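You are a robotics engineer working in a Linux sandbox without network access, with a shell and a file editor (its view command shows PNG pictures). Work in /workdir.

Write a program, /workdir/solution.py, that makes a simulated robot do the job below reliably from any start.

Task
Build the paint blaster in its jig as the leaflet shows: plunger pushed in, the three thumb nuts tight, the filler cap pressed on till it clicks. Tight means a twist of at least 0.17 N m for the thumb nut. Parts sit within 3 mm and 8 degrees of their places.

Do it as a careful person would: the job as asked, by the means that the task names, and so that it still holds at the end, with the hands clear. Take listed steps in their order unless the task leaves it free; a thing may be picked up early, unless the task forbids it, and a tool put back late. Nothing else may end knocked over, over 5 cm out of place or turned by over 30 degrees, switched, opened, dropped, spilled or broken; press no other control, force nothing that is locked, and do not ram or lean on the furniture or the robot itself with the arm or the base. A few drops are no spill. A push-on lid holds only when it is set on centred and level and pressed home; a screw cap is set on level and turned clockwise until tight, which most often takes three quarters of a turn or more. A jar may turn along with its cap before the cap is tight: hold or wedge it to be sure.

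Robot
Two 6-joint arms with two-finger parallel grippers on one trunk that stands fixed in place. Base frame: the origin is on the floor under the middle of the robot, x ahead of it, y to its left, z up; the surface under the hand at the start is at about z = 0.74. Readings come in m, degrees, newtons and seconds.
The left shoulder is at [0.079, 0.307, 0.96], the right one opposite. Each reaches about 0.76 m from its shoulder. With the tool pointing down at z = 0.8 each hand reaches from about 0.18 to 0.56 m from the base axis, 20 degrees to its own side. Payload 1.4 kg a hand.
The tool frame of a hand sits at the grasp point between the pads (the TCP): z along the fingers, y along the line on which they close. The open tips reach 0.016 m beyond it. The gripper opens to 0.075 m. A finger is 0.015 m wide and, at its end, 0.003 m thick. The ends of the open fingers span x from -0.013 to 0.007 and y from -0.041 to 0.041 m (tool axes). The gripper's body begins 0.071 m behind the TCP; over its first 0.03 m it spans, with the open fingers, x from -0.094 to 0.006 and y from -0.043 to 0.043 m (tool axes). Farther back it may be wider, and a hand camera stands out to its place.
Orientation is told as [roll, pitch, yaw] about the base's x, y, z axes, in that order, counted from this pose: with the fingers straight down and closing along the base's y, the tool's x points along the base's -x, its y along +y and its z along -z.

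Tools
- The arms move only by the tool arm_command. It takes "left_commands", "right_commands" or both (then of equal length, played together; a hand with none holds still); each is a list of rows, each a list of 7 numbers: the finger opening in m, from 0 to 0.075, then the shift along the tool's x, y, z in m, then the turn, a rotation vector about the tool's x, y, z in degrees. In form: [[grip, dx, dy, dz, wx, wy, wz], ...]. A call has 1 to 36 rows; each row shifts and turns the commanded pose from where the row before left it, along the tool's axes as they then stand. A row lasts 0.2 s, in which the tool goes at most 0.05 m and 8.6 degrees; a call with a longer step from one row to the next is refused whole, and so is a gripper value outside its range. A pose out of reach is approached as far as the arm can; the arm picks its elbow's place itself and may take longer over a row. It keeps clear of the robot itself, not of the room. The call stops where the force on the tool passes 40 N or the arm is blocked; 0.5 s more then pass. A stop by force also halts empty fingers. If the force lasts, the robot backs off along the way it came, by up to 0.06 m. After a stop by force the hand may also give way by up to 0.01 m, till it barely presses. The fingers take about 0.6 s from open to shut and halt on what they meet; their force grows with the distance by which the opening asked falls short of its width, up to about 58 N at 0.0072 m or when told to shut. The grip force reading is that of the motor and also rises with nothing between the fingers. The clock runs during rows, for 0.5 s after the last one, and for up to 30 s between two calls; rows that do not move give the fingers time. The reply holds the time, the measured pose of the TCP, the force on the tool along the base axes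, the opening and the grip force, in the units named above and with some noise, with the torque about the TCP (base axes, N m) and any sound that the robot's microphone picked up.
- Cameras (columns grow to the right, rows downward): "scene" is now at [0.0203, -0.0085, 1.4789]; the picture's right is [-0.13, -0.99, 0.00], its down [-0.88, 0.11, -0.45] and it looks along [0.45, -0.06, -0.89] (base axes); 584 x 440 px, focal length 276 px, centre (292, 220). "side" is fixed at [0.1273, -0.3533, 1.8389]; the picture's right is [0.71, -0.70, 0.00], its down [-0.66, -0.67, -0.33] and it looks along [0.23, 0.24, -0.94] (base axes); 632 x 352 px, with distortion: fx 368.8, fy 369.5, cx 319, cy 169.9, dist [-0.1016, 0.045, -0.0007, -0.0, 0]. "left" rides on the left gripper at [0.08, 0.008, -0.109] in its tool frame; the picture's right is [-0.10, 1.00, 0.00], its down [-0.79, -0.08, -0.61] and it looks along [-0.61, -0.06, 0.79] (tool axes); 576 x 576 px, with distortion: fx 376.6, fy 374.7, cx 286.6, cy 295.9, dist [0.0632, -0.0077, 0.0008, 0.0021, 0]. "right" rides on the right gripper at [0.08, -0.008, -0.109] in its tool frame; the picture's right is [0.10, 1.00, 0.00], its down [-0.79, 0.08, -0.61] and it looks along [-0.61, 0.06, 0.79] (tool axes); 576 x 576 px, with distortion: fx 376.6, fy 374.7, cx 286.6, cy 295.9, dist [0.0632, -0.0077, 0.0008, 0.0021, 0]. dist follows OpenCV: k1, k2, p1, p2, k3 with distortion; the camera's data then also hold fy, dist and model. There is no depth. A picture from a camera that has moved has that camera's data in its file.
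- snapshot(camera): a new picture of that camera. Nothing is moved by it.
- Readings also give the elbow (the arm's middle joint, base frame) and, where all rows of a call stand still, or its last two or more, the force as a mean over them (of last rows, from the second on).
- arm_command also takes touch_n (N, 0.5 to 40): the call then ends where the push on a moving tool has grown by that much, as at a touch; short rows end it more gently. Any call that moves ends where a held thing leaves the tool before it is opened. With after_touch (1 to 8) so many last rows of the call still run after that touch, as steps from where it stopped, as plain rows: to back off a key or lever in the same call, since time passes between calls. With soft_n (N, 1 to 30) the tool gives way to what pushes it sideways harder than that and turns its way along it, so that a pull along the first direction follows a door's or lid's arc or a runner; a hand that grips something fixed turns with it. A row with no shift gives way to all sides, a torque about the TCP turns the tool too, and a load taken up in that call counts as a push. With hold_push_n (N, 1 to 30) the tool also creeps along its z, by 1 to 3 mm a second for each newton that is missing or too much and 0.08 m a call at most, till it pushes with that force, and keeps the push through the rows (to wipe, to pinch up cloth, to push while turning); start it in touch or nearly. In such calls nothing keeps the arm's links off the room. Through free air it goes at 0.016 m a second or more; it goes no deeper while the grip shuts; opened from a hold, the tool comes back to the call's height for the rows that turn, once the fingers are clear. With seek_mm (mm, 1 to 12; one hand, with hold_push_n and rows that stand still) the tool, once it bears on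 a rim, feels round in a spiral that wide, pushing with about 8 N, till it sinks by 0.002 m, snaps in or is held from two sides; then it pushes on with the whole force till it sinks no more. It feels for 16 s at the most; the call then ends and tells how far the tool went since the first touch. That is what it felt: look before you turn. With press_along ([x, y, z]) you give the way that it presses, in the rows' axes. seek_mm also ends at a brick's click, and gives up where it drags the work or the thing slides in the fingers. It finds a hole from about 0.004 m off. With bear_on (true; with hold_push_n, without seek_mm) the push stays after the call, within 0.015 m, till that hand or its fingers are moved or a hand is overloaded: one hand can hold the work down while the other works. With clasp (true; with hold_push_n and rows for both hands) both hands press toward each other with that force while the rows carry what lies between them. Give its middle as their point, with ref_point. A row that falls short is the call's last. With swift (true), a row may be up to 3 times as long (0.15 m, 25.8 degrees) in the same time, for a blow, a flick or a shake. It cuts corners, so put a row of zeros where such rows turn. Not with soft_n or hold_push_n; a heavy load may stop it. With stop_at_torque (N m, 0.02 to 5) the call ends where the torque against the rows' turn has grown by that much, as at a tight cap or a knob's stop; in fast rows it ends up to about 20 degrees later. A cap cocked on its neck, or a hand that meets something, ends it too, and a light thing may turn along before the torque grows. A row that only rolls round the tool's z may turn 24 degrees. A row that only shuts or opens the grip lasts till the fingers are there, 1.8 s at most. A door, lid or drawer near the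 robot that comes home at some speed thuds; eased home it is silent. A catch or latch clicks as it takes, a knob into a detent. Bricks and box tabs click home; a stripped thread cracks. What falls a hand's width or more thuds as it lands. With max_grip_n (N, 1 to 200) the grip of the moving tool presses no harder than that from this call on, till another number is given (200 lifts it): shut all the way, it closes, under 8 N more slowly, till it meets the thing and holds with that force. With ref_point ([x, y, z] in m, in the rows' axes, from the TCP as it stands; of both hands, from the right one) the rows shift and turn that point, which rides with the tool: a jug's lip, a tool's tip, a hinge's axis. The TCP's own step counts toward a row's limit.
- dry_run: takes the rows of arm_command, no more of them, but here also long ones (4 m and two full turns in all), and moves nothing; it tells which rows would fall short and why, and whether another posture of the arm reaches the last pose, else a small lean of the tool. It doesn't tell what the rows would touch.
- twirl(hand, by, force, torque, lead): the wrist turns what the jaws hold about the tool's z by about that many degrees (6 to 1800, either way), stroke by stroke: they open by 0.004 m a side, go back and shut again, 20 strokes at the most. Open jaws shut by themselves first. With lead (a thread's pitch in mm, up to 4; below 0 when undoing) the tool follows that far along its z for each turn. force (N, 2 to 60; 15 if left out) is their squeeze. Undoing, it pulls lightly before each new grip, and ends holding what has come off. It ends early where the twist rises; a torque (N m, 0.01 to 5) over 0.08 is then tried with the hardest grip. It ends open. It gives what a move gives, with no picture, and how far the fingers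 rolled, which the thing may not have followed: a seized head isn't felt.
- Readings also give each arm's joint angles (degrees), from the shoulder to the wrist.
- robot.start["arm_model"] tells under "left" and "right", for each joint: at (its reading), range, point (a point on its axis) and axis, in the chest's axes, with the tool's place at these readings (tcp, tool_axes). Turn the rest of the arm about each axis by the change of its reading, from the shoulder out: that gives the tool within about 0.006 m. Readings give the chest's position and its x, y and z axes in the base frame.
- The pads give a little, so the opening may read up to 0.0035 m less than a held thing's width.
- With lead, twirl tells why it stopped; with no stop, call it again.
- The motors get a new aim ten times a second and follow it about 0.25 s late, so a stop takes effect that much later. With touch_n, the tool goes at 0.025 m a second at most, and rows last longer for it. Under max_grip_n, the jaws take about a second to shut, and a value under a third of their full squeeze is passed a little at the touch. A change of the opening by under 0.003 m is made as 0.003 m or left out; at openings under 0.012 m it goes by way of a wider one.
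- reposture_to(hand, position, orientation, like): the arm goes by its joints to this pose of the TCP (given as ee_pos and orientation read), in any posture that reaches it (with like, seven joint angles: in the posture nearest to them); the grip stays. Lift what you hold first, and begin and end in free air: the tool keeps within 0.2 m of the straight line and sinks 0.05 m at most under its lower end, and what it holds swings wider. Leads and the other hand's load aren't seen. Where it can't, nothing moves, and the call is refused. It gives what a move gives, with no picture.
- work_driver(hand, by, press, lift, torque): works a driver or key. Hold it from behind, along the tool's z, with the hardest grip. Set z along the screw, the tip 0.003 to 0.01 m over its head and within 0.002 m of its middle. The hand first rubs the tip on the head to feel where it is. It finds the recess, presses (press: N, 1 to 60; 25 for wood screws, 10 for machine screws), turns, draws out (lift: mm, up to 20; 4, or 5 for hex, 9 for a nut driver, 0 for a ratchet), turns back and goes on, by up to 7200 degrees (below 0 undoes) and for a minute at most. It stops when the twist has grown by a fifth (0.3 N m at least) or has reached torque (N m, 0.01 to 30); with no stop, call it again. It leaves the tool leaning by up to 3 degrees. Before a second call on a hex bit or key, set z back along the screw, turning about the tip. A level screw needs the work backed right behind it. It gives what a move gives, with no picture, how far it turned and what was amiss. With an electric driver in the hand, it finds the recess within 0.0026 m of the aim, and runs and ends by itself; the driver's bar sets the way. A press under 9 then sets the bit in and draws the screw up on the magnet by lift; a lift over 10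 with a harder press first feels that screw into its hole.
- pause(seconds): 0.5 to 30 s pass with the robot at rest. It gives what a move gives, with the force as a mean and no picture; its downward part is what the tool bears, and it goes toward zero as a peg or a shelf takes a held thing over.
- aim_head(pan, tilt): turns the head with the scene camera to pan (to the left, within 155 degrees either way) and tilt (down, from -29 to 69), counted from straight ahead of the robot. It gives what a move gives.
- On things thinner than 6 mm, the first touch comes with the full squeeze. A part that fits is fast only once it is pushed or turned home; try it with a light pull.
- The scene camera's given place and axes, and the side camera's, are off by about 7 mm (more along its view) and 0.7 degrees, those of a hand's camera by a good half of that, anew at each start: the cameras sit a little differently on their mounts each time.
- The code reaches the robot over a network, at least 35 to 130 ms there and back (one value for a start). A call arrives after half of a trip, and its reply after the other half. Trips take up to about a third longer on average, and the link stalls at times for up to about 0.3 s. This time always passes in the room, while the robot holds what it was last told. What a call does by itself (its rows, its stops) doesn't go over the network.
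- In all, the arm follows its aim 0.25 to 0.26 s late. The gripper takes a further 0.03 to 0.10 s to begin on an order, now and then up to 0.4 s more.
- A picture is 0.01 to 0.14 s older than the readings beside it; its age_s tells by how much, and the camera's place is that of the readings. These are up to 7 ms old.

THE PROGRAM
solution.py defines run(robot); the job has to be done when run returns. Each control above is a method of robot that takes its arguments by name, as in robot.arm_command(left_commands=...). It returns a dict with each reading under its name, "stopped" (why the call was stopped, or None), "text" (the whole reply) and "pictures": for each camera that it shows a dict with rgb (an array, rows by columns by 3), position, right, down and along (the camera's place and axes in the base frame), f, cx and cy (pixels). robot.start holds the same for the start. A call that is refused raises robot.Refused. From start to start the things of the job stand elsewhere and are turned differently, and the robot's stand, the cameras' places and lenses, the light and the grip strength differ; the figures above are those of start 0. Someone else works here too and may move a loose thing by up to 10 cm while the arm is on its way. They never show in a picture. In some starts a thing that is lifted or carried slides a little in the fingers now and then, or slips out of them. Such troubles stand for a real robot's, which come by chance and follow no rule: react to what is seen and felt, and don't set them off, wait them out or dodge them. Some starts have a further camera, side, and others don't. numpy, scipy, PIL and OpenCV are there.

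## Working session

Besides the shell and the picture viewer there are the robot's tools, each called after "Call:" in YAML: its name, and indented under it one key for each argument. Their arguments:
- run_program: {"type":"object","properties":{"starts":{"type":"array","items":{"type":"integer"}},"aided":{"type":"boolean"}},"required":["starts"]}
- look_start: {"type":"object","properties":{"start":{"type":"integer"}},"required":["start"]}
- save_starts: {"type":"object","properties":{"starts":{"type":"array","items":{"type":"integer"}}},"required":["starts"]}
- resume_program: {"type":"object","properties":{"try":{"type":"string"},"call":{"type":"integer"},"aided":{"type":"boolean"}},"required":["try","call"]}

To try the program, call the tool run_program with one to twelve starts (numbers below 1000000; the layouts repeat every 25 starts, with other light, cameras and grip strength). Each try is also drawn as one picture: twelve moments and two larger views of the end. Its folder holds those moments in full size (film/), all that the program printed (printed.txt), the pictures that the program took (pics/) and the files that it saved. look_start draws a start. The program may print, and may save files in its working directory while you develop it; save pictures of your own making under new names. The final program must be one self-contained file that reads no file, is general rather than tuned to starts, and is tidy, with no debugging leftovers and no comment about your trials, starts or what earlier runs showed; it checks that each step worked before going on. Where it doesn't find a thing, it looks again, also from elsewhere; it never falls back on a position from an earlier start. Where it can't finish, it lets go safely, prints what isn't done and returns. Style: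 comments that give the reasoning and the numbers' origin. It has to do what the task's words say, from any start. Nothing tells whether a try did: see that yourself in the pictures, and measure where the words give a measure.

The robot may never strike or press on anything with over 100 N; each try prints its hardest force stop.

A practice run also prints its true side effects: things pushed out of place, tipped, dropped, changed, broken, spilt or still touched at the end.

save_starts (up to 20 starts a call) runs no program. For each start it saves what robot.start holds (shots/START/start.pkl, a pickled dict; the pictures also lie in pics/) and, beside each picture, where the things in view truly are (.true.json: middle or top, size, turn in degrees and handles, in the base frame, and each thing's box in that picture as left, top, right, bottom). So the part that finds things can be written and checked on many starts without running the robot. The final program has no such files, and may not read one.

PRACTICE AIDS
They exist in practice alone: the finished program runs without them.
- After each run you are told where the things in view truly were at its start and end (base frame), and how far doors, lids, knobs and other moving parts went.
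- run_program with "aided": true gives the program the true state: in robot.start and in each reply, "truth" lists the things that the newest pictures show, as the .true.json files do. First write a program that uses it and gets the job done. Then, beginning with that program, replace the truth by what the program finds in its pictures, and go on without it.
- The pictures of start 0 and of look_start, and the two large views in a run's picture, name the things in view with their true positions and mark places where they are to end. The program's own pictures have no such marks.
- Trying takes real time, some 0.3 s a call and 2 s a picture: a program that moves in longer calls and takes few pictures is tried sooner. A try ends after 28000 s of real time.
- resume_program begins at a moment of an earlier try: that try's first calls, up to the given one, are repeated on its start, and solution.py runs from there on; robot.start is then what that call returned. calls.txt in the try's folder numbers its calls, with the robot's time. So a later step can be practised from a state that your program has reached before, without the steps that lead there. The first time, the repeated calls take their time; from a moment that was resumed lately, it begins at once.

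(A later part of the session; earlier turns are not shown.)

```bash
cd /workdir; cat src/c_models.py src/e_bench.py
```

```text
# ---------------------------------------------------------------------------------------------
# The things. Their sizes are measured from close pictures of the kit and of the grippers.
# ---------------------------------------------------------------------------------------------
TABLE = 740.0       # the world's z is counted so that the table is here; each arm is calibrated to it
BOARD = 8.0         # thickness of the jig's board
AXIS = 17.0         # height above the board of the axis that the inner parts share


def painted(paint, *solids):
    return [(solid, paint) for solid in solids]


def rod(y, z, profile, n=16):
    """Round solid along x; the profile lists (radius, x)."""
    return along_x(lathe(y, z, profile, n))


def hole(x, y, r, z):
    return post(x, y, r, z - 1, z + 0.1, 12)


# The blaster's frame: x toward the muzzle, y toward the tank, z up from the board, and the origin
# at the lower rear corner of the body.
BODY = [(3.9, 0), (214.2, 0), (220, 5.8), (220, 64.7), (214.9, 69.8), (11.9, 69.8), (0, 57.9), (0, 3.9)]
HANDLE = [(4, -0.2), (-13.3, -74.4), (-8.4, -80.1), (19.7, -80.1), (26.9, -73.6), (43.6, -0.2)]
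STUDS = [(16.8, 54.1), (206.2, 34.1), (8.8, -66.2)]


def jig_items():
    teal = [prism(BODY, 0, 2.9), prism(HANDLE, 0, 2.9), post(57.9, 13.5, 7.2, 2.9, 11)]
    teal += walls(BODY, 2.9, 2.9, 16, [(0, 0, 48.9, 66.9, 10.4), (2, 1, 15.2, 26.7, 12),
                                       (2, 1, 45.3, 58.5, 10.9), (4, 0, 97.7, 80.2, 8.8)])
    teal += walls(HANDLE, 2.9, 2.9, 16) + [post(89, y, 2.3, 2.9, 20.5, 12) for y in (19.9, 49.9)]
    teal += [post(x, y, 4.5, 2.9, 31.5) for x, y in STUDS]
    # Pockets: middle, opening, turn, height of the floor and of the rim.
    for x, y, dx, dy, yaw, floor, rim in ((152.1, 20.9, 80.1, 28, 0, 3.1, 9), (147.1, 52, 73.8, 15.6, 0, 8.9, 12.3),
                                          (201.3, 52, 19.6, 17.7, 0, 7.6, 10.4), (37.9, 30, 21.6, 12.7, 0, 10.5, 16.1),
                                          (16.9, -31.3, 21.6, 41.7, -13, 3.1, 9.6)):
        teal += pocket(x, y, dx, dy, 2.9, rim, 3.3, yaw)
        teal.append(apply(flat(x, y, 0, yaw), box(-dx / 2, dx / 2, -dy / 2, dy / 2, 1, floor)))
    pegs = [(6, -86.7), (90, -7), (185.1, -6.7), (-6.6, 29.8), (40, 76.2), (185.1, 76.3), (226.5, 35.7)]
    return (painted('teal', *teal) + painted('black', *[post(x, y, 5.6, 0, 5, 12) for x, y in pegs])
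            + painted('metal', post(57.9, 13.5, 1.8, 11, 27, 8), *[post(x, y, 3.1, 31.5, 44, 12) for x, y in STUDS])
            + painted('wood', box(-30, 270, -98.3, 133.2, -BOARD, 0)))


JIG = Shape(jig_items(), 2.5)
# The leaflet leans back by 30 degrees; its frame is at the middle of its foot, x away from the reader.
LEAFLET = Shape(painted('white', apply(turn(Y, 30), box(0, 3, -210, 210, 0, 303))), 8)
# The corners of the table top; the jig is screwed to it.
TOP = np.array([(-520, -190), (775, 460)])
# The plate that the arms stand on, in the base frame. Going by its own readings, the robot also keeps
# its hands 16 mm off the plate's lower edge.
PLATE = Shape(painted('black', box(-100, 160, -450, 450, 800, 895)), 12), np.eye(4)
KEEP_OUT = Shape(painted('black', box(-100, 176, -450, 450, 800, 850)), 12), np.eye(4)

# A finger in the tool frame: z, far edge (the near edge is x = 6), inner and outer face from the pad.
FINGER = [(16, -4.9, 0, 2.8), (4, -15.9, 0, 4.9), (-8, -26.7, 0.55, 6.8), (-22, -39.3, 1.4, 11.9),
          (-36, -52.6, 2.1, 18.5), (-54, -85, 2.1, 27), (-68, -100, 2.1, 27)]


@functools.cache
def hand_shape(opening, pieces='fingers roots body wrist'):
    """The gripper at that opening in whole mm, or some pieces of it."""
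    solids = {'fingers': [], 'roots': [], 'body': [box(-96, 6, -52, 52, -96, -65)],
              'wrist': [apply(shift(87, 0, -119) @ turn(Y, -37.6), box(-13, 13, -22, 22, -13, 13)),
                        box(-14, 85, -14, 14, -122, -110), post(-44, 0, 32, -130, -96, 8),
                        post(-44, 0, 85, -210, -130, 8)]}
    for s in (1, -1):
        rings = np.array([[(x, s * (opening / 2 + y), z) for x, y in ((far, a), (6, a), (6, b), (far, b))]
                          for z, far, a, b in FINGER])
        for k in range(len(rings) - 1):
            solids['fingers' if k < 4 else 'roots'].append(rings[k:k + 2])
    return Shape(painted('finger', *[s for name in pieces.split() for s in solids[name]]),
                 4 if 'wrist' in pieces else 2)


class Kind:
    """A kind of part, in a frame that has z = 0 under it and its axes as in the blaster.

    seats: its places in the blaster. period: the turn after which it looks the same (0: round).
    grips: (x, y, direction of closing or None for any, width, height of the finger tips, height at
    which the pads should bear, shifts allowed along the pads). rim: how high it sits if it misses
    its seat. squeeze: the grip in N. lies: its pose on a level top.
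    """

    def __init__(self, name, items, seats, period, grips, rim, squeeze=25, rough=False, lies=np.eye(4)):
        self.name, self.seats, self.period, self.grips = name, seats, period, grips
        self.rim, self.squeeze, self.lies = rim, squeeze, lies
        self.shape = Shape(items, 1.5 if np.ptp(np.vstack([s[0] for s, _ in items]), axis=0).max() < 120 else 3, rough)
        # The portion in the first paint is what shows as a patch: its middle, and its size, long side first.
        self.paint = items[0][1]
        V = np.vstack([s.reshape(-1, 3) for s, paint in items if paint == self.paint])
        self.patch, self.size = (V.min(0) + V.max(0)) / 2, np.r_[np.sort(np.ptp(V, axis=0)[:2])[::-1], np.ptp(V[:, 2])]


def rounded_box(a, b, h, r):
    c = np.radians([90 * k + 30 * j for k in range(4) for j in range(4)])
    corner = np.repeat([(1, 1), (-1, 1), (-1, -1), (1, -1)], 4, 0) * (a - r, b - r)
    return np.array([np.c_[corner + r * max(np.cos(t), 0.01) * np.c_[np.cos(c), np.sin(c)],
                           np.full(16, (r if k < 4 else h - r) + r * np.sin(t))]
                     for k, t in enumerate(np.radians([-90, -60, -30, 0, 0, 30, 60, 90]))])


def spool(paint, half, flange, side, r):
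    """A tube between two square flanges."""
    return painted(paint, rod(0, side, [(r, flange - half), (r, half - flange)], 20),
                   *[box(x, x + flange, -side, side, 0, 2 * side) for x in (-half, half - flange)])


def tank_items():
    # The body is a super-ellipsoid: a little fuller than an ellipsoid, seen from the side.
    t = np.radians(np.linspace(-82, 82, 12))
    body = lathe(0, 0, np.c_[np.cos(t) ** 0.72, np.sign(t) * np.abs(np.sin(t)) ** 0.72], 28)
    neck = apply(shift(-11.3, 0, 18) @ turn(Z, 90), rod(0, 0, [(7.9, -32.5), (7.9, -20)]))
    return painted('pink', body * (48, 25.9, 18.3) + (0, 0, 18), post(15.6, 0, 7.9, 18, 42), neck,
                   *[box(-22.4, -0.2, y, y + 3.7, 7.3, 28.7) for y in (-36.2, -28.5)])


CHAMBER = Kind('air chamber', painted('blue', rounded_box(10.85, 21, 25.8, 4.5)), [flat(16.9, -31.3, 3, -13)], 180,
               [(0, 0, 0, 22, 14.5, 19, (0, -6, 6)), (0, 0, 90, 42, 14.5, 19, (0,))], 6.6)
VALVE = Kind('valve block',
             painted('purple', prism([(-15.1, -21.1), (-11.2, -25), (14.9, -25), (14.9, 25), (-11.2, 25),
                                      (-15.1, 21.1)], 0.7, 24.1))
             + painted('hole', hole(0, -15, 2.8, 24.1), hole(0, 15, 2.8, 24.1))
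             + painted('metal', *[rod(y, 13.7, [(2.9, 14.9), (2.9, 19.4)], 12) for y in (-15, 15)]),
             [flat(89, 34.9, 3, 0)], 360, [(0, 0, 0, 30, 12, 18, (0,)), (0, 0, 90, 50, 14.5, 19, (0,))], 17.5)
CYLINDER = Kind('pump cylinder',
                spool('white', 40, 5.2, 14, 12.2) + painted('hole', rod(0, 14, [(5.5, 39), (5.5, 40.1)])),
                [flat(152.1, 20.9, 3, 0)], 360, [(0, 0, 90, 24.4, 11, 14, (0, -10, 10, -22, 22))], 6)
PLUNGER = Kind('plunger', painted('yellow', box(31.2, 48, -11, 11, 0, 22))
               + painted('rod', rod(0, 11, [(3.8, -48), (4.8, -47), (4.8, 31.2)])),
               [flat(197, 20.9, AXIS - 11, 0)], 360,
               [(39.6, 0, 90, 22, 5, 13, (0,)), (39.6, 0, 90, 22, 13, 17.5, (0,)),
                (-5, 0, 90, 9.6, 7.5, 11, (0, -18, -33, 18))], 4, 40,
               lies=shift(z=8.5) @ turn(Y, -4.5) @ shift(z=-11))
NOZZLE = Kind('nozzle', painted('orange', box(-22.5, -3.1, -9, 9, 0, 18), rod(0, 9, [(5.7, -3.1), (5.7, 8.2)]),
                                rod(0, 9, [(8.8, 8.2), (8.8, 15.2), (4.6, 22.5)])),
              [flat(214.1, 52, 8, 0)], 360,
              [(0, 0, 0, 45, 4.5, 9, (0,)), (-12.8, 0, 90, 18, 8.5, 13, (0, -5, 5))], 2.5)
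BARREL = Kind('barrel', spool('metal', 37, 4.8, 8, 6.1), [flat(147.1, 52, 9, 0)], 180,
              [(0, 0, 90, 12.2, 4.3, 8, (0, -10, 10))], 3.3)
SPRING = Kind('spring', painted('metal', rod(0, 6.5, [(6.7, -11), (6.7, 11)])), [flat(37.9, 30, 10.5, 0)], 180,
              [(0, 0, 0, 22, 6.3, 9, (0,)), (0, 0, 90, 13, 3, 6.5, (0,))], 5.6, 15, rough=True)
TRIGGER = Kind('trigger',
               painted('red', post(0, 0, 8.2, 0.4, 11.6),
                       *[prism(o, 0.4, 11.6) for o in ([(-5, 0), (5.7, 0), (3.1, 22), (-4.7, 22)],
                                                       [(-6, 0), (-6.1, -27.8), (1.7, -25.9), (6.8, 0)],
                                                       [(-6.1, -27.8), (1.9, -38.9), (7.7, -41), (1.7, -25.9)])])
               + painted('hole', hole(0, 0, 2.4, 11.6)),
               [flat(57.9, 13.5, 11, 0)], 360,
               [(0, 0, 0, 16.4, 4.5, 8, (0, -2.5, 2.5)), (3.5, -9.5, 97, 64, 3.5, 7.5, (0,))], 16)
TANK = Kind('tank', tank_items(), [flat(100.3, 98.8, 0, 0)], 360,
            [(9, 0, 90, 49.5, 16.5, 18.5, (0, -4, 4, -8, 8)), (15.6, 0, None, 15.8, 37, 39.5, (0,))], 8, 40)
COVER = Kind('cover', painted('teal', prism(BODY, 0, 15.8), prism(HANDLE, 0, 15.8))
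             + painted('yellow', box(48.6, 143.5, 24.4, 37.6, 15.8, 25.4))
             + painted('hole', *[hole(x, y, 3.5, 15.8) for x, y in STUDS])
             + painted('white', *[box(x, x + 4.1, 13.4, 59, 15, 16.1) for x in (157.7, 166.7, 175.7)]),
             [flat(0, 0, 16.5, 0)], 360, [(90, 31, 90, 15, 17.5, 22, (0, -12, 12))], 15, 55)
NUT = Kind('thumb nut', painted('black', post(0, 0, 11.7, 0.3, 10.6, 24)) + painted('hole', hole(0, 0, 3.3, 10.6)),
           [flat(x, y, 32, 0) for x, y in STUDS], 0, [(0, 0, None, 23.4, 2.5, 7, (0,))], 12)
CAP = Kind('filler cap', painted('yellow', post(0, 0, 11.3, 0.6, 11.3, 24)), [TANK.seats[0] @ shift(15.6, 0, 34)], 0,
           [(0, 0, None, 23, 4.5, 8, (0,))], 8, 40)
# A wooden rest for the plunger and the spring, which has to stay where it is.
REST_TOP = 5.0
REST = Kind('plunger rest', painted('wood', box(-62, 62, -32, 32, 0, REST_TOP), box(31, 39, 6, 26, REST_TOP, 11),
                                    *pocket(0, -18, 23, 14, REST_TOP, 9, 2.5)), [], 360, [], 0)
# The leaflet's order, steps 2 to 10.
ORDER = [CHAMBER, VALVE, CYLINDER, PLUNGER, NOZZLE, BARREL, SPRING, TRIGGER, TANK, COVER, NUT, NUT, NUT, CAP]
# ---------------------------------------------------------------------------------------------
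# The bench: what stands where, how the hands get about, and how the jig calibrates them.
# ---------------------------------------------------------------------------------------------
class Failed(Exception):
    """A step that couldn't be done."""


class Part:
    """A part at the pose T. It lies flat on that level; with None, its height and tilt have to be seen, too."""

    def __init__(self, kind, T, level=TABLE):
        self.kind, self.level, self.score, self.seated = kind, level, 0.0, False
        self.put(T)

    def put(self, T):
        B = T @ inv(self.kind.lies)
        self.T = T if self.level is None else flat(*B[:2, 3], self.level, yaw_of(B)) @ self.kind.lies

    @property
    def body(self):
        return self.kind.shape, self.T

    @property
    def middle(self):
        return apply(self.T, self.kind.shape.middle)


def clearance(body, others):
    """About the least distance in mm from a body to the others as it is lowered to its pose."""
    shape, T = body
    middle = apply(T, shape.middle)
    return min([other.room(apply(inv(B) @ T, shape.skin)) for other, B in others
                if np.linalg.norm((apply(B, other.middle) - middle)[:2]) < shape.radius + other.radius + MARGINS[-1]],
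               default=MARGINS[-1])


def lowest(bodies):
    return min(apply(T, shape.verts)[:, 2].min() for shape, T in bodies)


class Bench:
    def __init__(self, robot):
        self.robot = robot
        self.arms = [Arm(robot, 'left'), Arm(robot, 'right')]
        self.jig = self.leaflet = None
        self.parts = []
        # What has come to nothing: how often each grasp missed, and the parts that had to be sought again.
        self.misses, self.doubted = collections.Counter(), []

    def bodies(self, but=None):
        """All that is known to lie on the table."""
        return [(JIG, self.jig)] + [p.body for p in self.parts if p is not but]

    def floor(self, P, but=None):
        """The height of what lies under each of the points."""
        roofs = [shape.roof_at(apply(inv(T), P))[:, MARGINS.index(0)] + T[2, 3] for shape, T in self.bodies(but)]
        return np.maximum(np.max(roofs, axis=0), TABLE)

    def on_rest(self, P, margin=0):
        """Whether any of the points is over the plunger rest."""
        return any((np.abs(apply(inv(rest.T), P)[..., :2]) < REST.size[:2] / 2 + margin).all(-1).any()
                   for rest in self.loose(REST))

    def level(self, kind, T):
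        """The level that a loose part at T lies on; None if it may be propped on the rest's edge."""
        if kind is REST or not self.on_rest(apply(T, kind.shape.skin), 3):
            return TABLE
        if kind.shape.radius < 20:
            return TABLE + REST_TOP * self.on_rest(apply(T, kind.shape.middle), 3)
        return None

    def loose(self, kind):
        return [p for p in self.parts if p.kind is kind and not p.seated]

    def forget(self, part):
        """Takes a part off the list, to be looked for anew. Gives where it was."""
        self.parts.remove(part)
        self.doubted.append(part)
        return part.middle

    @property
    def furniture(self):
        return [PLATE, self.leaflet] if self.leaflet else [PLATE]

    def room(self, arm, T, opening, but=None):
        """The room round the hand at T. The leaflet and the robot's plate are known 9 mm less well than the parts."""
        hand = hand_shape(round(opening))
        read = shift(*arm.foot) @ forward(arm.joints(T))
        return min(clearance((hand, T), self.bodies(but)), clearance((hand, T), self.furniture) - 9,
                   clearance((hand, read), [KEEP_OUT]) - 2)

    def space(self, part, T):
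        """The room round a part that lies on the table at T."""
        corners = apply(inv(self.jig) @ T, part.kind.shape.verts)[:, :2]
        return min(clearance((part.kind.shape, T), self.bodies(but=part) + [self.leaflet]),
                   (corners - TOP[0]).min(), (TOP[1] - corners).min())

    def travel(self, arm, goal):
        """Up, across by the joints and down."""
        def carried(T):
            return [(hand_shape(round(arm.width)), T)] + ([(arm.load.kind.shape, T @ arm.held)] if arm.load else [])

        def raised(T):
            return shift(z=max(0.0, CRUISE - lowest(carried(T)))) @ T

        def across(*stops):
            q = [arm.joints(T) for T in stops]
            q = np.vstack([np.linspace(a, b, int(np.abs(b - a).max() / 5) + 2) for a, b in zip(q, q[1:])])
            return [raised(arm.placed(shift(*arm.foot) @ forward(v), arm.errors)) for v in q]

        up, over = raised(arm.tool), raised(goal)
        # Where the leaflet or the robot's plate is in the way, the hand goes by way of mid-air.
        ways = [[up, over]] + [[up] + [arm.facing(arm.bearing(T[:3, 3]), out, 930) for T in (up, over)] + [over]
                               for out in (380, 300)]
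        for stops in ways:
            path = across(*stops)
            room = [min(clearance(b, self.furniture + [KEEP_OUT]) for b in carried(T)) for T in path]
            if min(room) >= min(18, room[0], room[-1]):
                break
        arm.move(*[leg for leg, far in ((up, gap(arm.tool, up)[0] > 1), (path, True),
                                        (goal, gap(goal, over)[0] > 1)) if far])

    def park(self, arm):
        """Folded and swung outward, the arm is clear of the other one and of the head's view."""
        goal = arm.facing(45 * arm.side, 235, 980)
        if gap(arm.tool, goal)[0] > 40:
            self.travel(arm, goal)

    def nearest(self, p):
        return self.arms[int(p[1] < 0)]

    def make_way(self, arm):
        self.park(self.arms[arm is self.arms[0]])

    def find_jig(self):
        """The shell is one of the large teal patches in the head's view."""
        for pan, tilt in ((None, None), (0, 55), (20, 60), (-20, 60)):
            if tilt:
                self.robot.aim_head(pan=pan, tilt=tilt)
            pic = Picture(self.robot.snapshot(camera='scene')['pictures']['scene'])
            fits = []
            for px in patches(hued(pic, 'teal', np.ones(pic.size[::-1], bool)))[:4]:
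                # The muzzle points to the right, and the shell's middle of area is at (93, 20).
                T = flat(*pic.on_level(px.mean(0), TABLE + BOARD + 8)[0, :2], TABLE + BOARD, -90) @ shift(-93, -20)
                fits += search(pic, JIG, T, 45, np.arange(-15, 16, 3), count=2)
            best = max(fits, key=lambda f: f.score, default=None)
            if best and best.score > 0.28:
                self.jig = flat(*best.T[:2, 3], TABLE + BOARD, yaw_of(best.T))
                # The leaflet stands somewhere behind the jig and faces the robot.
                fits = search(pic, LEAFLET, self.jig @ flat(105, 275, -BOARD, 90), 240, np.arange(-30, 31, 2), count=6)
                self.leaflet = LEAFLET, max(fits, key=lambda f: f.score).T
                return
        raise Failed('the jig is not in sight')

    def hand_in(self, arm, pic, pieces='fingers roots body'):
        return hand_shape(round(arm.width), pieces), pic.cam @ inv(arm.seat())

    def fix_camera(self, arm, pic):
        """Learns where the camera sits on the hand from the outline of the fingers."""
        shape, T = self.hand_in(arm, pic, 'fingers')
        spread = arm.spread(arm.seat)
        fit = Fit(pic, shape, T, 2 * spread + spread_of(0.3, 0.05), 24 if spread.max() > 1.5 else 3.5,
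                  [self.hand_in(arm, pic, 'roots body')], pic.cam)
        if fit.score > 0.6:
            # The model of the fingers is good to some tenths of a mm, however often they are seen.
            cover = np.linalg.inv(fit.info + np.diag(spread_of(20, 3) ** -2.0)) * 4 + np.diag(spread_of(0.3, 0.05) ** 2)
            arm.learn(arm.seat, inv(fit.T) @ pic.cam, cover)
            pic.cam = arm.camera(arm.errors)
        return fit

    def look(self, arm):
        """A picture from the hand's camera, with its pose as well known as can be."""
        pic = arm.snapshot()
        if not arm.load and arm.width > 40:
            self.fix_camera(arm, pic)
        pic.fixed = self.fix(arm, pic)
        pic.hand = self.hand_in(arm, pic)
        return pic

    def fix(self, arm, pic):
        """Learns from the jig where the camera truly is. Gives False if the jig doesn't show well."""
        others = [self.hand_in(arm, pic)] + [p.body for p in self.parts if p.seated]
        if arm.load:
            others.append((arm.load.kind.shape, arm.tool @ arm.held))
        spread = arm.spread(arm.camera)
        reach = pic.f[0] * np.linalg.norm(spread[3:]) + pic.scale(self.jig[:3, 3]) * np.linalg.norm(spread[:3])
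        spread = 2 * spread + spread_of(3, 0.7)

        def refined(T, reach):
            return Fit(pic, JIG, T, spread, reach, others, pic.cam, most=900)

        fit = refined(self.jig, min(6 + 1.5 * reach, 24))
        if fit.length < 300:
            return False
        if fit.score < 0.5:
            guesses = search(pic, JIG, self.jig, 70 if reach > 20 else 20, np.arange(-9, 10, 3), others, 3)
            fit = max([fit] + [refined(g.T, 16) for g in guesses], key=lambda f: f.score)
        if fit.score < 0.36:
            return False
        cover = np.linalg.inv(fit.info + np.diag(spread_of(50, 8) ** -2.0)) * 4
        arm.learn(arm.camera, self.jig @ inv(fit.T) @ pic.cam, cover)
        pic.cam = arm.camera(arm.errors)
        return True

    def visit(self, arm, p, distance, angle=0, leans=(0, 15, 30, 45)):
        """A picture of p from that far and about that many degrees to the side; None if there's no such view."""
        for lean, more in itertools.product(leans, (0, -20, 20, -40, 40, -70, 70)):
            T = tool_at((0, 0, 0), arm.bearing(p) + angle + more, lean)
            # The fingers begin 33 degrees off the tool's axis; the free half's middle is at 18.
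            eye = arm.seat()[:3, 3] + distance * apply(turn(Y, -18), Z)
            T = shift(*p - apply(T, eye)) @ T
            if arm.slack(T) > 3 and lowest([(hand_shape(round(WIDE)), T)]) > CRUISE and self.room(arm, T, WIDE) >= 13:
                self.make_way(arm)
                arm.opening = WIDE
                try:
                    self.travel(arm, T)
                except Again:
                    continue
                return self.look(arm)
        return None
```

```bash
cd /workdir; cat src/f_find.py src/g_plan.py
```

```text
# ---------------------------------------------------------------------------------------------
# Finding the loose parts. Patches in the picture only suggest them: the table bears splashes of
# the same paints, so the outline has to fit as well, and in every picture that shows the place.
# ---------------------------------------------------------------------------------------------
def backdrop(bench, pic):
    """Masks of the pixels where a loose part may show: all of them, and those before the plunger rest."""
    px = np.stack(np.meshgrid(*[np.arange(2, n, 4) for n in pic.size]), -1)
    P = pic.on_level(px, TABLE)
    place = apply(inv(bench.jig), P)[:, :2]
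    # Beyond 600 mm a pixel is too coarse for the small parts.
    near = ((place > TOP[0] - 25) & (place < TOP[1])).all(1) & (np.linalg.norm(P - pic.cam[:3, 3], axis=1) < 600)
    rests = [p.body for p in bench.loose(REST)]
    known = rests + [pic.hand, (JIG, bench.jig), *bench.furniture] + [p.body for p in bench.parts if p.seated]
    who = np.full(len(P), len(known))
    who[near] = cast([(shape, inv(pic.cam) @ T) for shape, T in known], pic.rays(px)[near])[3]
    masks = [cv2.resize(m.reshape(px.shape[:2]).astype(np.uint8), pic.size.tolist(), interpolation=cv2.INTER_NEAREST)
             for m in (who < len(rests), (who >= 0) & (who < len(rests)))]
    return [cv2.erode(m, disc(9)) > 0 for m in masks]


def suggestions(bench, pic, kinds):
    """(kind, where the middle of its painted portion may be) for each patch of a fitting hue and size."""
    table, rest = backdrop(bench, pic)
    if table.sum() < 2000:
        return
    # On the table, grey parts show by their sharp edges alone; shadows are softer than 3.5% a pixel.
    tone = tones(pic.layer(0.9))
    sharp = np.hypot(*np.gradient(tone[..., 0])) > 0.035
    gaudy = np.linalg.norm(tone[..., 1:] - np.median(tone[table][:, 1:], axis=0), axis=2) > 0.25
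    grey = (sharp & table & (cv2.dilate(gaudy.astype(np.uint8), disc(7)) == 0)) | (rest & ~gaudy)
    grey = patches(cv2.morphologyEx(cv2.morphologyEx(grey.astype(np.uint8), cv2.MORPH_CLOSE, disc(11)),
                                    cv2.MORPH_OPEN, disc(5)))
    for kind in kinds:
        for px in grey if kind.paint in ('white', 'metal', 'black') else patches(hued(pic, kind.paint, table) & table):
            z = TABLE + kind.patch[2]
            z += REST_TOP * bench.on_rest(pic.on_level(px.mean(0), z + REST_TOP), 3)
            (x, y), sides, _ = cv2.minAreaRect(pic.on_level(px, z)[:, :2].astype(np.float32))
            if 0.6 * kind.size[0] < max(sides) < 1.35 * np.linalg.norm(kind.size) + 14 and min(sides) > 0.4 * kind.size[1]:
                yield kind, np.array([x, y, z]), pic.scale((x, y, z))


def refit(bench, pic, part, reach=7.0):
    """The part fitted anew within `reach` mm of where it is believed to be.

    Even on a known level its height is left free, as the camera's own may be off by 2 mm.
    """
    spread = spread_of((6, 6, 3), (12, 4, 8)) if part.level is None else spread_of((6, 6, 2), (0.5, 0.5, 8))
    return Fit(pic, part.kind.shape, part.T, spread, reach * pic.scale(part.middle), [pic.hand] + bench.bodies(but=part),
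               part.T @ shift(*part.kind.shape.middle), most=300)


def seek_out(bench, pic, kind, p):
    """The best fit of that kind of part with its painted portion near p."""
    T = pose(kind.lies[:3, :3], p) @ shift(*-kind.patch)
    turns = np.arange(0, kind.period or 1, 4 if kind is COVER else 7.5)
    fits = search(pic, kind.shape, T, 7 + 0.12 * kind.size[0], turns, [pic.hand, (JIG, bench.jig)], 4, kind.patch)
    return max(fits, key=lambda f: f.score, default=None)


def overlap(a, b):
    return (REST not in (a.kind, b.kind) or a.kind is b.kind) and min(clearance(a.body, [b.body]), clearance(b.body, [a.body])) < -2


def bore_sign(bench, pic, part):
    """1 if the picture shows a bore at the cylinder's +x end or a shut -x end, -1 if the reverse, else 0."""
    fit = refit(bench, pic, part, 5)
    sight = unit(apply(inv(fit.T), pic.cam[:3, 3]) - CYLINDER.shape.middle)
    end, a = np.sign(sight[0]), np.arange(12) * np.pi / 6
    P = apply(fit.T, [np.c_[np.full(12, 40 * end), r * np.cos(a), 14 + r * np.sin(a)] for r in (2.5, 9.5)])
    px, hiding = pic.pixels(P), [(s, inv(pic.cam) @ T) for s, T in [pic.hand] + bench.bodies(but=part)]
    # An end shows well enough when it is seen at 25 degrees or more.
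    if fit.score < 0.35 or abs(sight[0]) < 0.42 or not pic.inside(px).all():
        return 0
    if (cast(hiding, pic.rays(px))[0] < apply(inv(pic.cam), P)[..., 2].ravel()).any():
        return 0
    middle, rim = np.median(tones(sample(pic.layer(0.6), px))[..., 0], axis=1)
    say('bore', pic.call, round(fit.score, 2), round(sight[0], 2), round(pic.scale(part.middle), 2), round(rim - middle, 2))  # dev
    # The bore is at least a third darker than the face round it.
    return end if rim - middle > 0.22 else -end


def find_bore(bench, part, pics):
    """Turns the cylinder's pose so that +x is its open end, and takes more pictures if need be."""
    sign = sum(bore_sign(bench, pic, part) for pic in pics if pic.inside(pic.pixels(part.middle)))
    arm = bench.nearest(part.middle)
    for angle in (0, 180, 25, 205):
        angle = wrap(yaw_of(part.T) + angle - arm.bearing(part.middle))
        if abs(sign) < 2 and abs(angle) < 110 and (pic := bench.visit(arm, part.middle, 240, angle, (30, 45, 15, 0))):
            sign += bore_sign(bench, pic, part)
    say('BORE', sign)  # dev
    part.T = part.T @ turn(Z, 180 * (sign < 0))


def find_parts(bench, pics, wanted, least=0.28):
    """Adds to the bench's parts the best-founded ones of the wanted kinds, as many as are listed."""
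    tried, found = [], []
    hints = [(scale, pic, kind, p) for pic in pics for kind, p, scale in suggestions(bench, pic, dict.fromkeys(wanted))]
    for _, pic, kind, p in sorted(hints, key=lambda h: -h[0]):
        known = any(f.kind.paint == kind.paint and f.score > 0.5 and f.kind.shape.depth_of(apply(inv(f.T), [p]))[0] > -6
                    for f in found + bench.parts)
        if known or sum(k is kind and np.linalg.norm(p - q) < 12 for k, q in tried) >= 3:
            continue
        tried.append((kind, p))
        fit = seek_out(bench, pic, kind, p)
        if fit is None or fit.score < 0.3 or fit.clear < 0.6:
            continue
        part = Part(kind, fit.tempered, bench.level(kind, fit.tempered))
        views = [q for q in pics if q.inside(q.pixels(part.middle)) and 0.6 < q.scale(part.middle) < 6]
        fits = [refit(bench, q, part, 5) for q in sorted(views, key=lambda q: -q.scale(part.middle))[:5]]
        fits = [f for f in fits if f.clear > 0.7]
        if fits:
            # Near views count most. A little weight on zero favours what is seen more than once.
            weights = np.array([f.length for f in fits])
            part.score = weights @ [f.score for f in fits] / (weights.sum() + 0.1 * weights.max())
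            # What was twice tried for in vain at one place is likely no part at all.
            part.score *= 0.7 ** max(sum(d.kind is kind and np.linalg.norm(d.middle - part.middle) < 12
                                         for d in bench.doubted) - 1, 0)
            found.append(part)
    wanted = list(wanted)
    for part in sorted(found, key=lambda f: -f.score):
        if part.score > least and part.kind in wanted and not any(overlap(part, p) for p in bench.parts):
            bench.parts.append(part)
            wanted.remove(part.kind)
            if part.kind is CYLINDER:
                find_bore(bench, part, pics)
    bench.rivals = found  # dev
    say('FOUND', [(p.kind.name, p.middle.round().tolist(), round(p.score, 2), p in bench.parts) for p in found], 'MISSING', [k.name for k in wanted])  # dev
    return wanted


# The views of each arm's half of the table: ahead of the jig's middle and to the arm's side of it,
# distance and angle. The first four, of the jig, also calibrate the arm.
VIEWS = [(0, 0, 400, 0), (0, 0, 280, 70), (0, 0, 280, -70), (0, 0, 260, 0),
         (200, 110, 360, 0), (200, 360, 380, 0), (30, 400, 380, 0), (-110, 380, 380, 0), (-110, 130, 340, 0)]


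def survey(bench, wanted, angle=0):
    """Looks over the whole table. Gives the kinds that are still missing."""
    pics = [bench.visit(arm, apply(bench.jig, (105 - aside * arm.side, ahead, 0)), distance, turned + angle)
            for arm in bench.arms for ahead, aside, distance, turned in VIEWS]
    pics = [pic for pic in pics if pic]
    # The rest comes first, since other things may lie on it.
    if not bench.loose(REST):
        find_parts(bench, pics, [REST], 0.45)
    return find_parts(bench, pics, wanted)


def locate(bench, kind, near):
    """Finds one more part of that kind: round the place where it was, else anywhere."""
    if near is not None:
        pics, near = [], np.r_[near[:2], TABLE]
        for distance, angle in ((330, 0), (330, 60), (330, -60), (430, 20)):
            if pic := bench.visit(bench.nearest(near), near, distance, angle):
                pics.append(pic)
                if not find_parts(bench, pics, [kind], 0.42 if len(pics) < 3 else 0.3):
                    return
    for angle in (40, -40):
        if not survey(bench, [kind], angle):
            return
    raise Failed(f'the {kind.name} is nowhere to be seen')
# ---------------------------------------------------------------------------------------------
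# Planning grasps. Pointing down, a hand reaches only 490 mm from its foot, and parts lie up to
# 700 away; so the fingers may lean about the line on which they close, which leaves the pads flat.
# ---------------------------------------------------------------------------------------------
LEANS = (0, 10, 20, 28, 35, 41, 46, -12, -24)      # beyond 46 degrees the camera meets the table
STROKE = 48.0       # the plunger is laid into the muzzle's notch with its tip 5 mm short of the cylinder
SWING = 60.0        # the hand swings this many degrees to either side as it turns a nut


class Grasp:
    """A way to hold a part: T is the tool's pose in the part's frame, pivot the middle between the pads."""

    def __init__(self, kind, grip, yaw, lean, along):
        x, y, _, self.width, tips, bear, _ = grip
        T = tool_at((0, 0, 0), 0, lean)
        pad = apply(T, [(u, 0, z) for z in np.arange(16, -9, -1.0)
                        for u in np.arange(6, np.interp(-z, (-16, 8), (-4.9, -26.7)), -1.0)])
        bearing = pad[pad[:, 2] - pad[:, 2].min() < 2 * (bear - tips)]
        self.pivot = flat(x, y, tips, yaw) @ shift(along)
        self.T = self.pivot @ shift(-bearing[:, 0].mean(), 0, -pad[:, 2].min()) @ T
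        self.cost = (lean / 32) ** 2 + abs(along) / 40 + 0.5 * kind.grips.index(grip) + 0.2 * (lean < 0)
        self.lean = lean  # dev

    def opening(self, spare):
        return min(self.width + spare, WIDE)


@functools.cache
def grasps_of(kind):
    """The grasps in which the open fingers touch no other piece of the part, nor the camera the table."""
    grasps = [Grasp(kind, grip, yaw, lean, along) for grip in kind.grips for lean in LEANS for along in grip[6]
              for yaw in (range(0, kind.period or 1, 20) if grip[2] is None else (grip[2] - 90, grip[2] + 90))]
    return [g for g in grasps if clearance((hand_shape(round(g.opening(6))), g.T), [(kind.shape, np.eye(4))]) >= 1
            and lowest([(hand_shape(0, 'body wrist'), g.T)]) > 10]


def alike(kind, T):
    """The poses in which a part fills the same space as at T."""
    return np.array([T @ turn(Z, a) for a in range(0, 360, kind.period or 15)])


def strain(arm, T):
    """A cost for working at each of the poses and 50 mm above it; infinite out of reach."""
    slack = np.minimum(arm.slack(T), arm.slack(shift(z=50) @ T))
    return np.where(slack < 0, np.inf, 1.5 * np.maximum(0.0, 1 - slack / 14) ** 2)


class Hold:
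    """An arm with a grasp on a part at T, and how much wider than the part the fingers may open there."""

    def __init__(self, arm, grasp, T, spare, cost=0.0):
        self.arm, self.grasp, self.T, self.spare, self.cost = arm, grasp, T, spare, cost


def stations(kind):
    """The poses that a part passes in the jig, seen from its seat."""
    if kind is PLUNGER:
        return np.array([shift(STROKE), np.eye(4)])
    if kind is NUT:
        return np.array([turn(Z, a) for a in np.linspace(SWING, -SWING, 5)])
    return np.eye(4)[None]


def holds(bench, part, T, seated=False, among=None):
    """The cheapest hold on the part at T for each pair of arm and grasp that has one."""
    kind, found = part.kind, {}
    path, turned = stations(kind) if seated else np.eye(4)[None], alike(kind, T)
    # In the jig the fingers only have to let go; on the table they need room for error.
    openings = [(0, 14 if kind is NUT else 4, 0)] if seated else [(0, 22, 4), (0.3, 14, 3), (0.7, 9, 1)]
    for arm, grasp in among or [(a, g) for a in bench.arms for g in grasps_of(kind)]:
        costs, best = strain(arm, turned[:, None] @ path @ grasp.T).max(1) + bench.misses[arm, grasp], np.inf
        for k in np.argsort(costs):
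            for extra, spare, need in openings:
                if costs[k] + extra < best:
                    room = min(bench.room(arm, S, grasp.opening(spare), part) for S in turned[k] @ path @ grasp.T)
                    cost = costs[k] + extra + max(0, 3 - room) / 4
                    if room >= need and cost < best:
                        # An awkward grasp matters more in the jig than on the table.
                        best, found[arm, grasp] = cost, Hold(arm, grasp, turned[k], spare, cost + seated * grasp.cost / 2)
    return found


def free_spots(bench, part):
    """Places on the table with room round them."""
    spots = apply(bench.jig, [(x, y, -BOARD) for x in range(-400, 621, 20) for y in range(-130, 231, 20)])
    room = np.min([-shape.depth_of(apply(inv(T), spots + (0, 0, 4)))
                   for shape, T in bench.bodies(but=part) + [bench.leaflet]], axis=0)
    return spots[room > 0.4 * part.kind.shape.radius + 26]


def staging(bench, part, takings, seatings):
    """The cheapest way to lay the part down where it can be taken for its seat: (cost, taking, laying)."""
    def various(holds):
        """The cheapest of each arm, lean and direction."""
        ranked = sorted(holds, key=lambda h: -h.cost - h.grasp.cost)
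        best = {(h.arm, *np.round(h.grasp.T[:3, :3], 2).flat): h for h in ranked}
        return sorted(best.values(), key=lambda h: h.cost + h.grasp.cost)[:40]

    kind, firsts, ends = part.kind, various(takings.values()), various(seatings.values())
    if not firsts:
        return np.inf, None, None
    # The arm that seats the part may also take it in another way and turn it once more.
    if ends[0].arm is not firsts[0].arm:
        ends += various([Hold(ends[0].arm, g, None, 0, ends[0].cost + ends[0].grasp.cost + 1.5) for g in grasps_of(kind)])
    spots = np.array([shift(*spot) for spot in free_spots(bench, part)]).reshape(-1, 1, 4, 4)
    places = spots @ np.array([turn(Z, a) for a in range(0, 360, 20)]) @ shift(*-kind.shape.middle[:2]) @ kind.lies
    lay = np.dstack([strain(h.arm, places @ inv(part.T) @ h.T @ h.grasp.T) + h.cost + h.grasp.cost / 2 for h in firsts])
    retake = np.dstack([strain(h.arm, places @ h.grasp.T) + h.cost + h.grasp.cost for h in ends])
    retake = retake if kind.period else retake.min(1, keepdims=True).repeat(places.shape[1], 1)
    # Short ways are best, and the hand is cramped within 300 mm of the robot's middle.
    way = np.linalg.norm(spots[..., :3, 3] - part.middle, axis=-1) / 1500 + np.maximum(300 - spots[..., 0, 3], 0) / 100
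    costs, best = way + lay.min(2) + retake.min(2), (np.inf, None, None)
    for k in zip(*np.unravel_index(np.argsort(costs, None)[:1500], costs.shape)):
        if costs[k] >= best[0] - 0.1:
            break
        first, end = firsts[lay[k].argmin()], ends[retake[k].argmin()]
        laid = places[k] @ inv(part.T) @ first.T
        if (bench.space(part, places[k]) >= 13
                and bench.room(first.arm, laid @ first.grasp.T, first.grasp.opening(14), part) >= 4):
            for then in holds(bench, part, places[k], among=[(end.arm, end.grasp)]).values():
                if costs[k] + then.cost / 2 < best[0]:
                    best = costs[k] + then.cost / 2, first, Hold(first.arm, first.grasp, laid, 14)
    return best


def plan(bench, part, seatings):
    """(cost, taking, setting down): straight to the part's seat, or first to a handier place on the table."""
    takings = holds(bench, part, part.T)
    best = min([(takings[key].cost + end.cost + end.grasp.cost, takings[key], end)
                for key, end in seatings.items() if key in takings], key=lambda p: p[0], default=(np.inf, None, None))
    # Laying a part down and taking it again is as much trouble as a lean of 40 degrees.
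    if best[0] > min(h.cost + h.grasp.cost for h in seatings.values()) + 1.6:
        cost, first, end = staging(bench, part, takings, seatings)
        if cost + 1.5 < best[0]:
            return cost + 1.5, first, end
    return best


# ---------------------------------------------------------------------------------------------
# A part that no hand can take is first slid over the table: pinched askew, or pulled with the
# tips of the shut fingers, which reach about 50 mm farther than any grasp.
# ---------------------------------------------------------------------------------------------
def handiness(bench, part, T):
    """About how many degrees the joints have to spare in the handiest grasp; steep ones count most."""
    grasps = grasps_of(part.kind)
    tools, costs = alike(part.kind, T)[:, None] @ np.array([g.T for g in grasps]), np.array([g.cost for g in grasps])
    cramped = max(300 - apply(T, part.kind.shape.middle)[0], 0) / 4
    return max((np.minimum(arm.slack(tools), 15) - 6 * costs).max() for arm in bench.arms) - cramped


def feasible(bench, part, tools, openings, costs):
    """The cheapest few (arm, tool pose, opening) with which a hand comes down clear of everything."""
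    costs = np.array([costs + strain(arm, tools) for arm in bench.arms])
    found = []
    for a, k in zip(*np.unravel_index(np.argsort(costs, None)[:3000], costs.shape)):
        if costs[a, k] == np.inf or len(found) == 12:
            break
        hand = hand_shape(round(openings[k])), tools[k]
        if (clearance(hand, [part.body]) >= 2 and lowest([hand]) > TABLE + 1
                and bench.room(bench.arms[a], tools[k], openings[k], part) >= 3):
            found.append((bench.arms[a], tools[k], openings[k]))
    return found


def pinches(bench, part):
    """Grasps turned about the vertical, and tilted about the pads' width with the lower finger kept up."""
    found = []
    for grasp in grasps_of(part.kind):
        for skew in (0, 20, -20, 40, -40) if part.kind.period else (0,):
            opening = min((grasp.width + 12 * abs(np.sin(np.radians(skew)))) / np.cos(np.radians(skew)) + 14, WIDE)
            for tilt in (0, 12, -12):
                G = grasp.pivot @ turn(Z, skew) @ turn(X, tilt) @ inv(grasp.pivot) @ grasp.T
                G = shift(z=max(2 - lowest([(hand_shape(round(opening), 'fingers'), G)]), 0)) @ G
                found += [(T @ G, opening, grasp.cost + abs(skew) / 30 + abs(tilt) / 12) for T in alike(part.kind, part.T)]
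    return feasible(bench, part, *map(np.array, zip(*found)))


def hooks(bench, part, way):
    """The shut fingers just behind an edge that lets them push the part that way."""
    steps = np.arange(-part.kind.shape.radius - 5, part.kind.shape.radius + 5, 4)
    grid = part.middle + [(x, y, 0) for x in steps for y in steps]
    edge = bench.floor(grid + 6 * way)
    grid[:, 2] = np.maximum(bench.floor(grid) + 2.5, edge - 7)
    grid = grid[(edge > grid[:, 2] + 4) & (edge > bench.floor(grid + 6 * way, but=part))]
    # A push far from the middle mostly turns the part.
    aside = np.abs((grid - part.middle) @ np.cross(Z, way)) / 8
    tools, costs = [], []
    for yaw, lean, roll in itertools.product(range(-180, 180, 30), (0, 20, 35, 46), (0, 20, -20, 35, -35, 45, -45, 54, -54)):
        T = tool_at((0, 0, 0), yaw, lean, roll)
        V = apply(T, hand_shape(0).verts)
        tip = V[V[:, 2] < V[:, 2].min() + 0.5].mean(0)
        if lowest([(hand_shape(0, 'body wrist'), T)]) > tip[2] + 6:
            for behind in (4, 9, 15):
                tools += [shift(*p) @ T for p in grid - behind * way - tip]
                costs += list(aside + behind / 10 + (np.degrees(np.arccos(-T[2, 2])) / 35) ** 2)
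    return feasible(bench, part, np.array(tools), np.zeros(len(tools)), np.array(costs)) if tools else []


def plan_nudge(bench, part):
    """(arm, tool pose, opening, the motions that the part goes through) for the most helpful nudge."""
    def motions(heading, far, angle):
        way = apply(turn(Z, heading), X)
        return [shift(*part.middle + share * far * way) @ turn(Z, share * angle) @ shift(*-part.middle)
                for share in np.linspace(0, 1, 6)[1:]]

    def gain(move):
        return handiness(bench, part, motions(*move)[-1] @ part.T) - move[1] / 50 - abs(move[2]) / 40 - now

    pinched, need, now = pinches(bench, part), min(9, bench.space(part, part.T)), handiness(bench, part, part.T)
    hooked = functools.cache(lambda heading: hooks(bench, part, apply(turn(Z, heading), X)))
    moves = [(heading, far, angle) for heading in range(0, 360, 30) for far in (0, 30, 60, 100) if far or not heading
             for angle in ((0, 25, -25, 50, -50) if pinched and part.kind.period else (0,)) if far or angle]
    for move in sorted(moves, key=gain, reverse=True):
        path = motions(*move)
        if all(bench.space(part, M @ part.T) >= need for M in path):
            for arm, T, opening in pinched or hooked(move[0]):
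                if all(strain(arm, M @ T) < np.inf and bench.room(arm, M @ T, opening, part) >= 3 for M in path):
                    say('nudge', part.kind.name, move, gain(move), opening)  # dev
                    return arm, T, opening, path
    raise Failed(f'the {part.kind.name} is out of reach')
```

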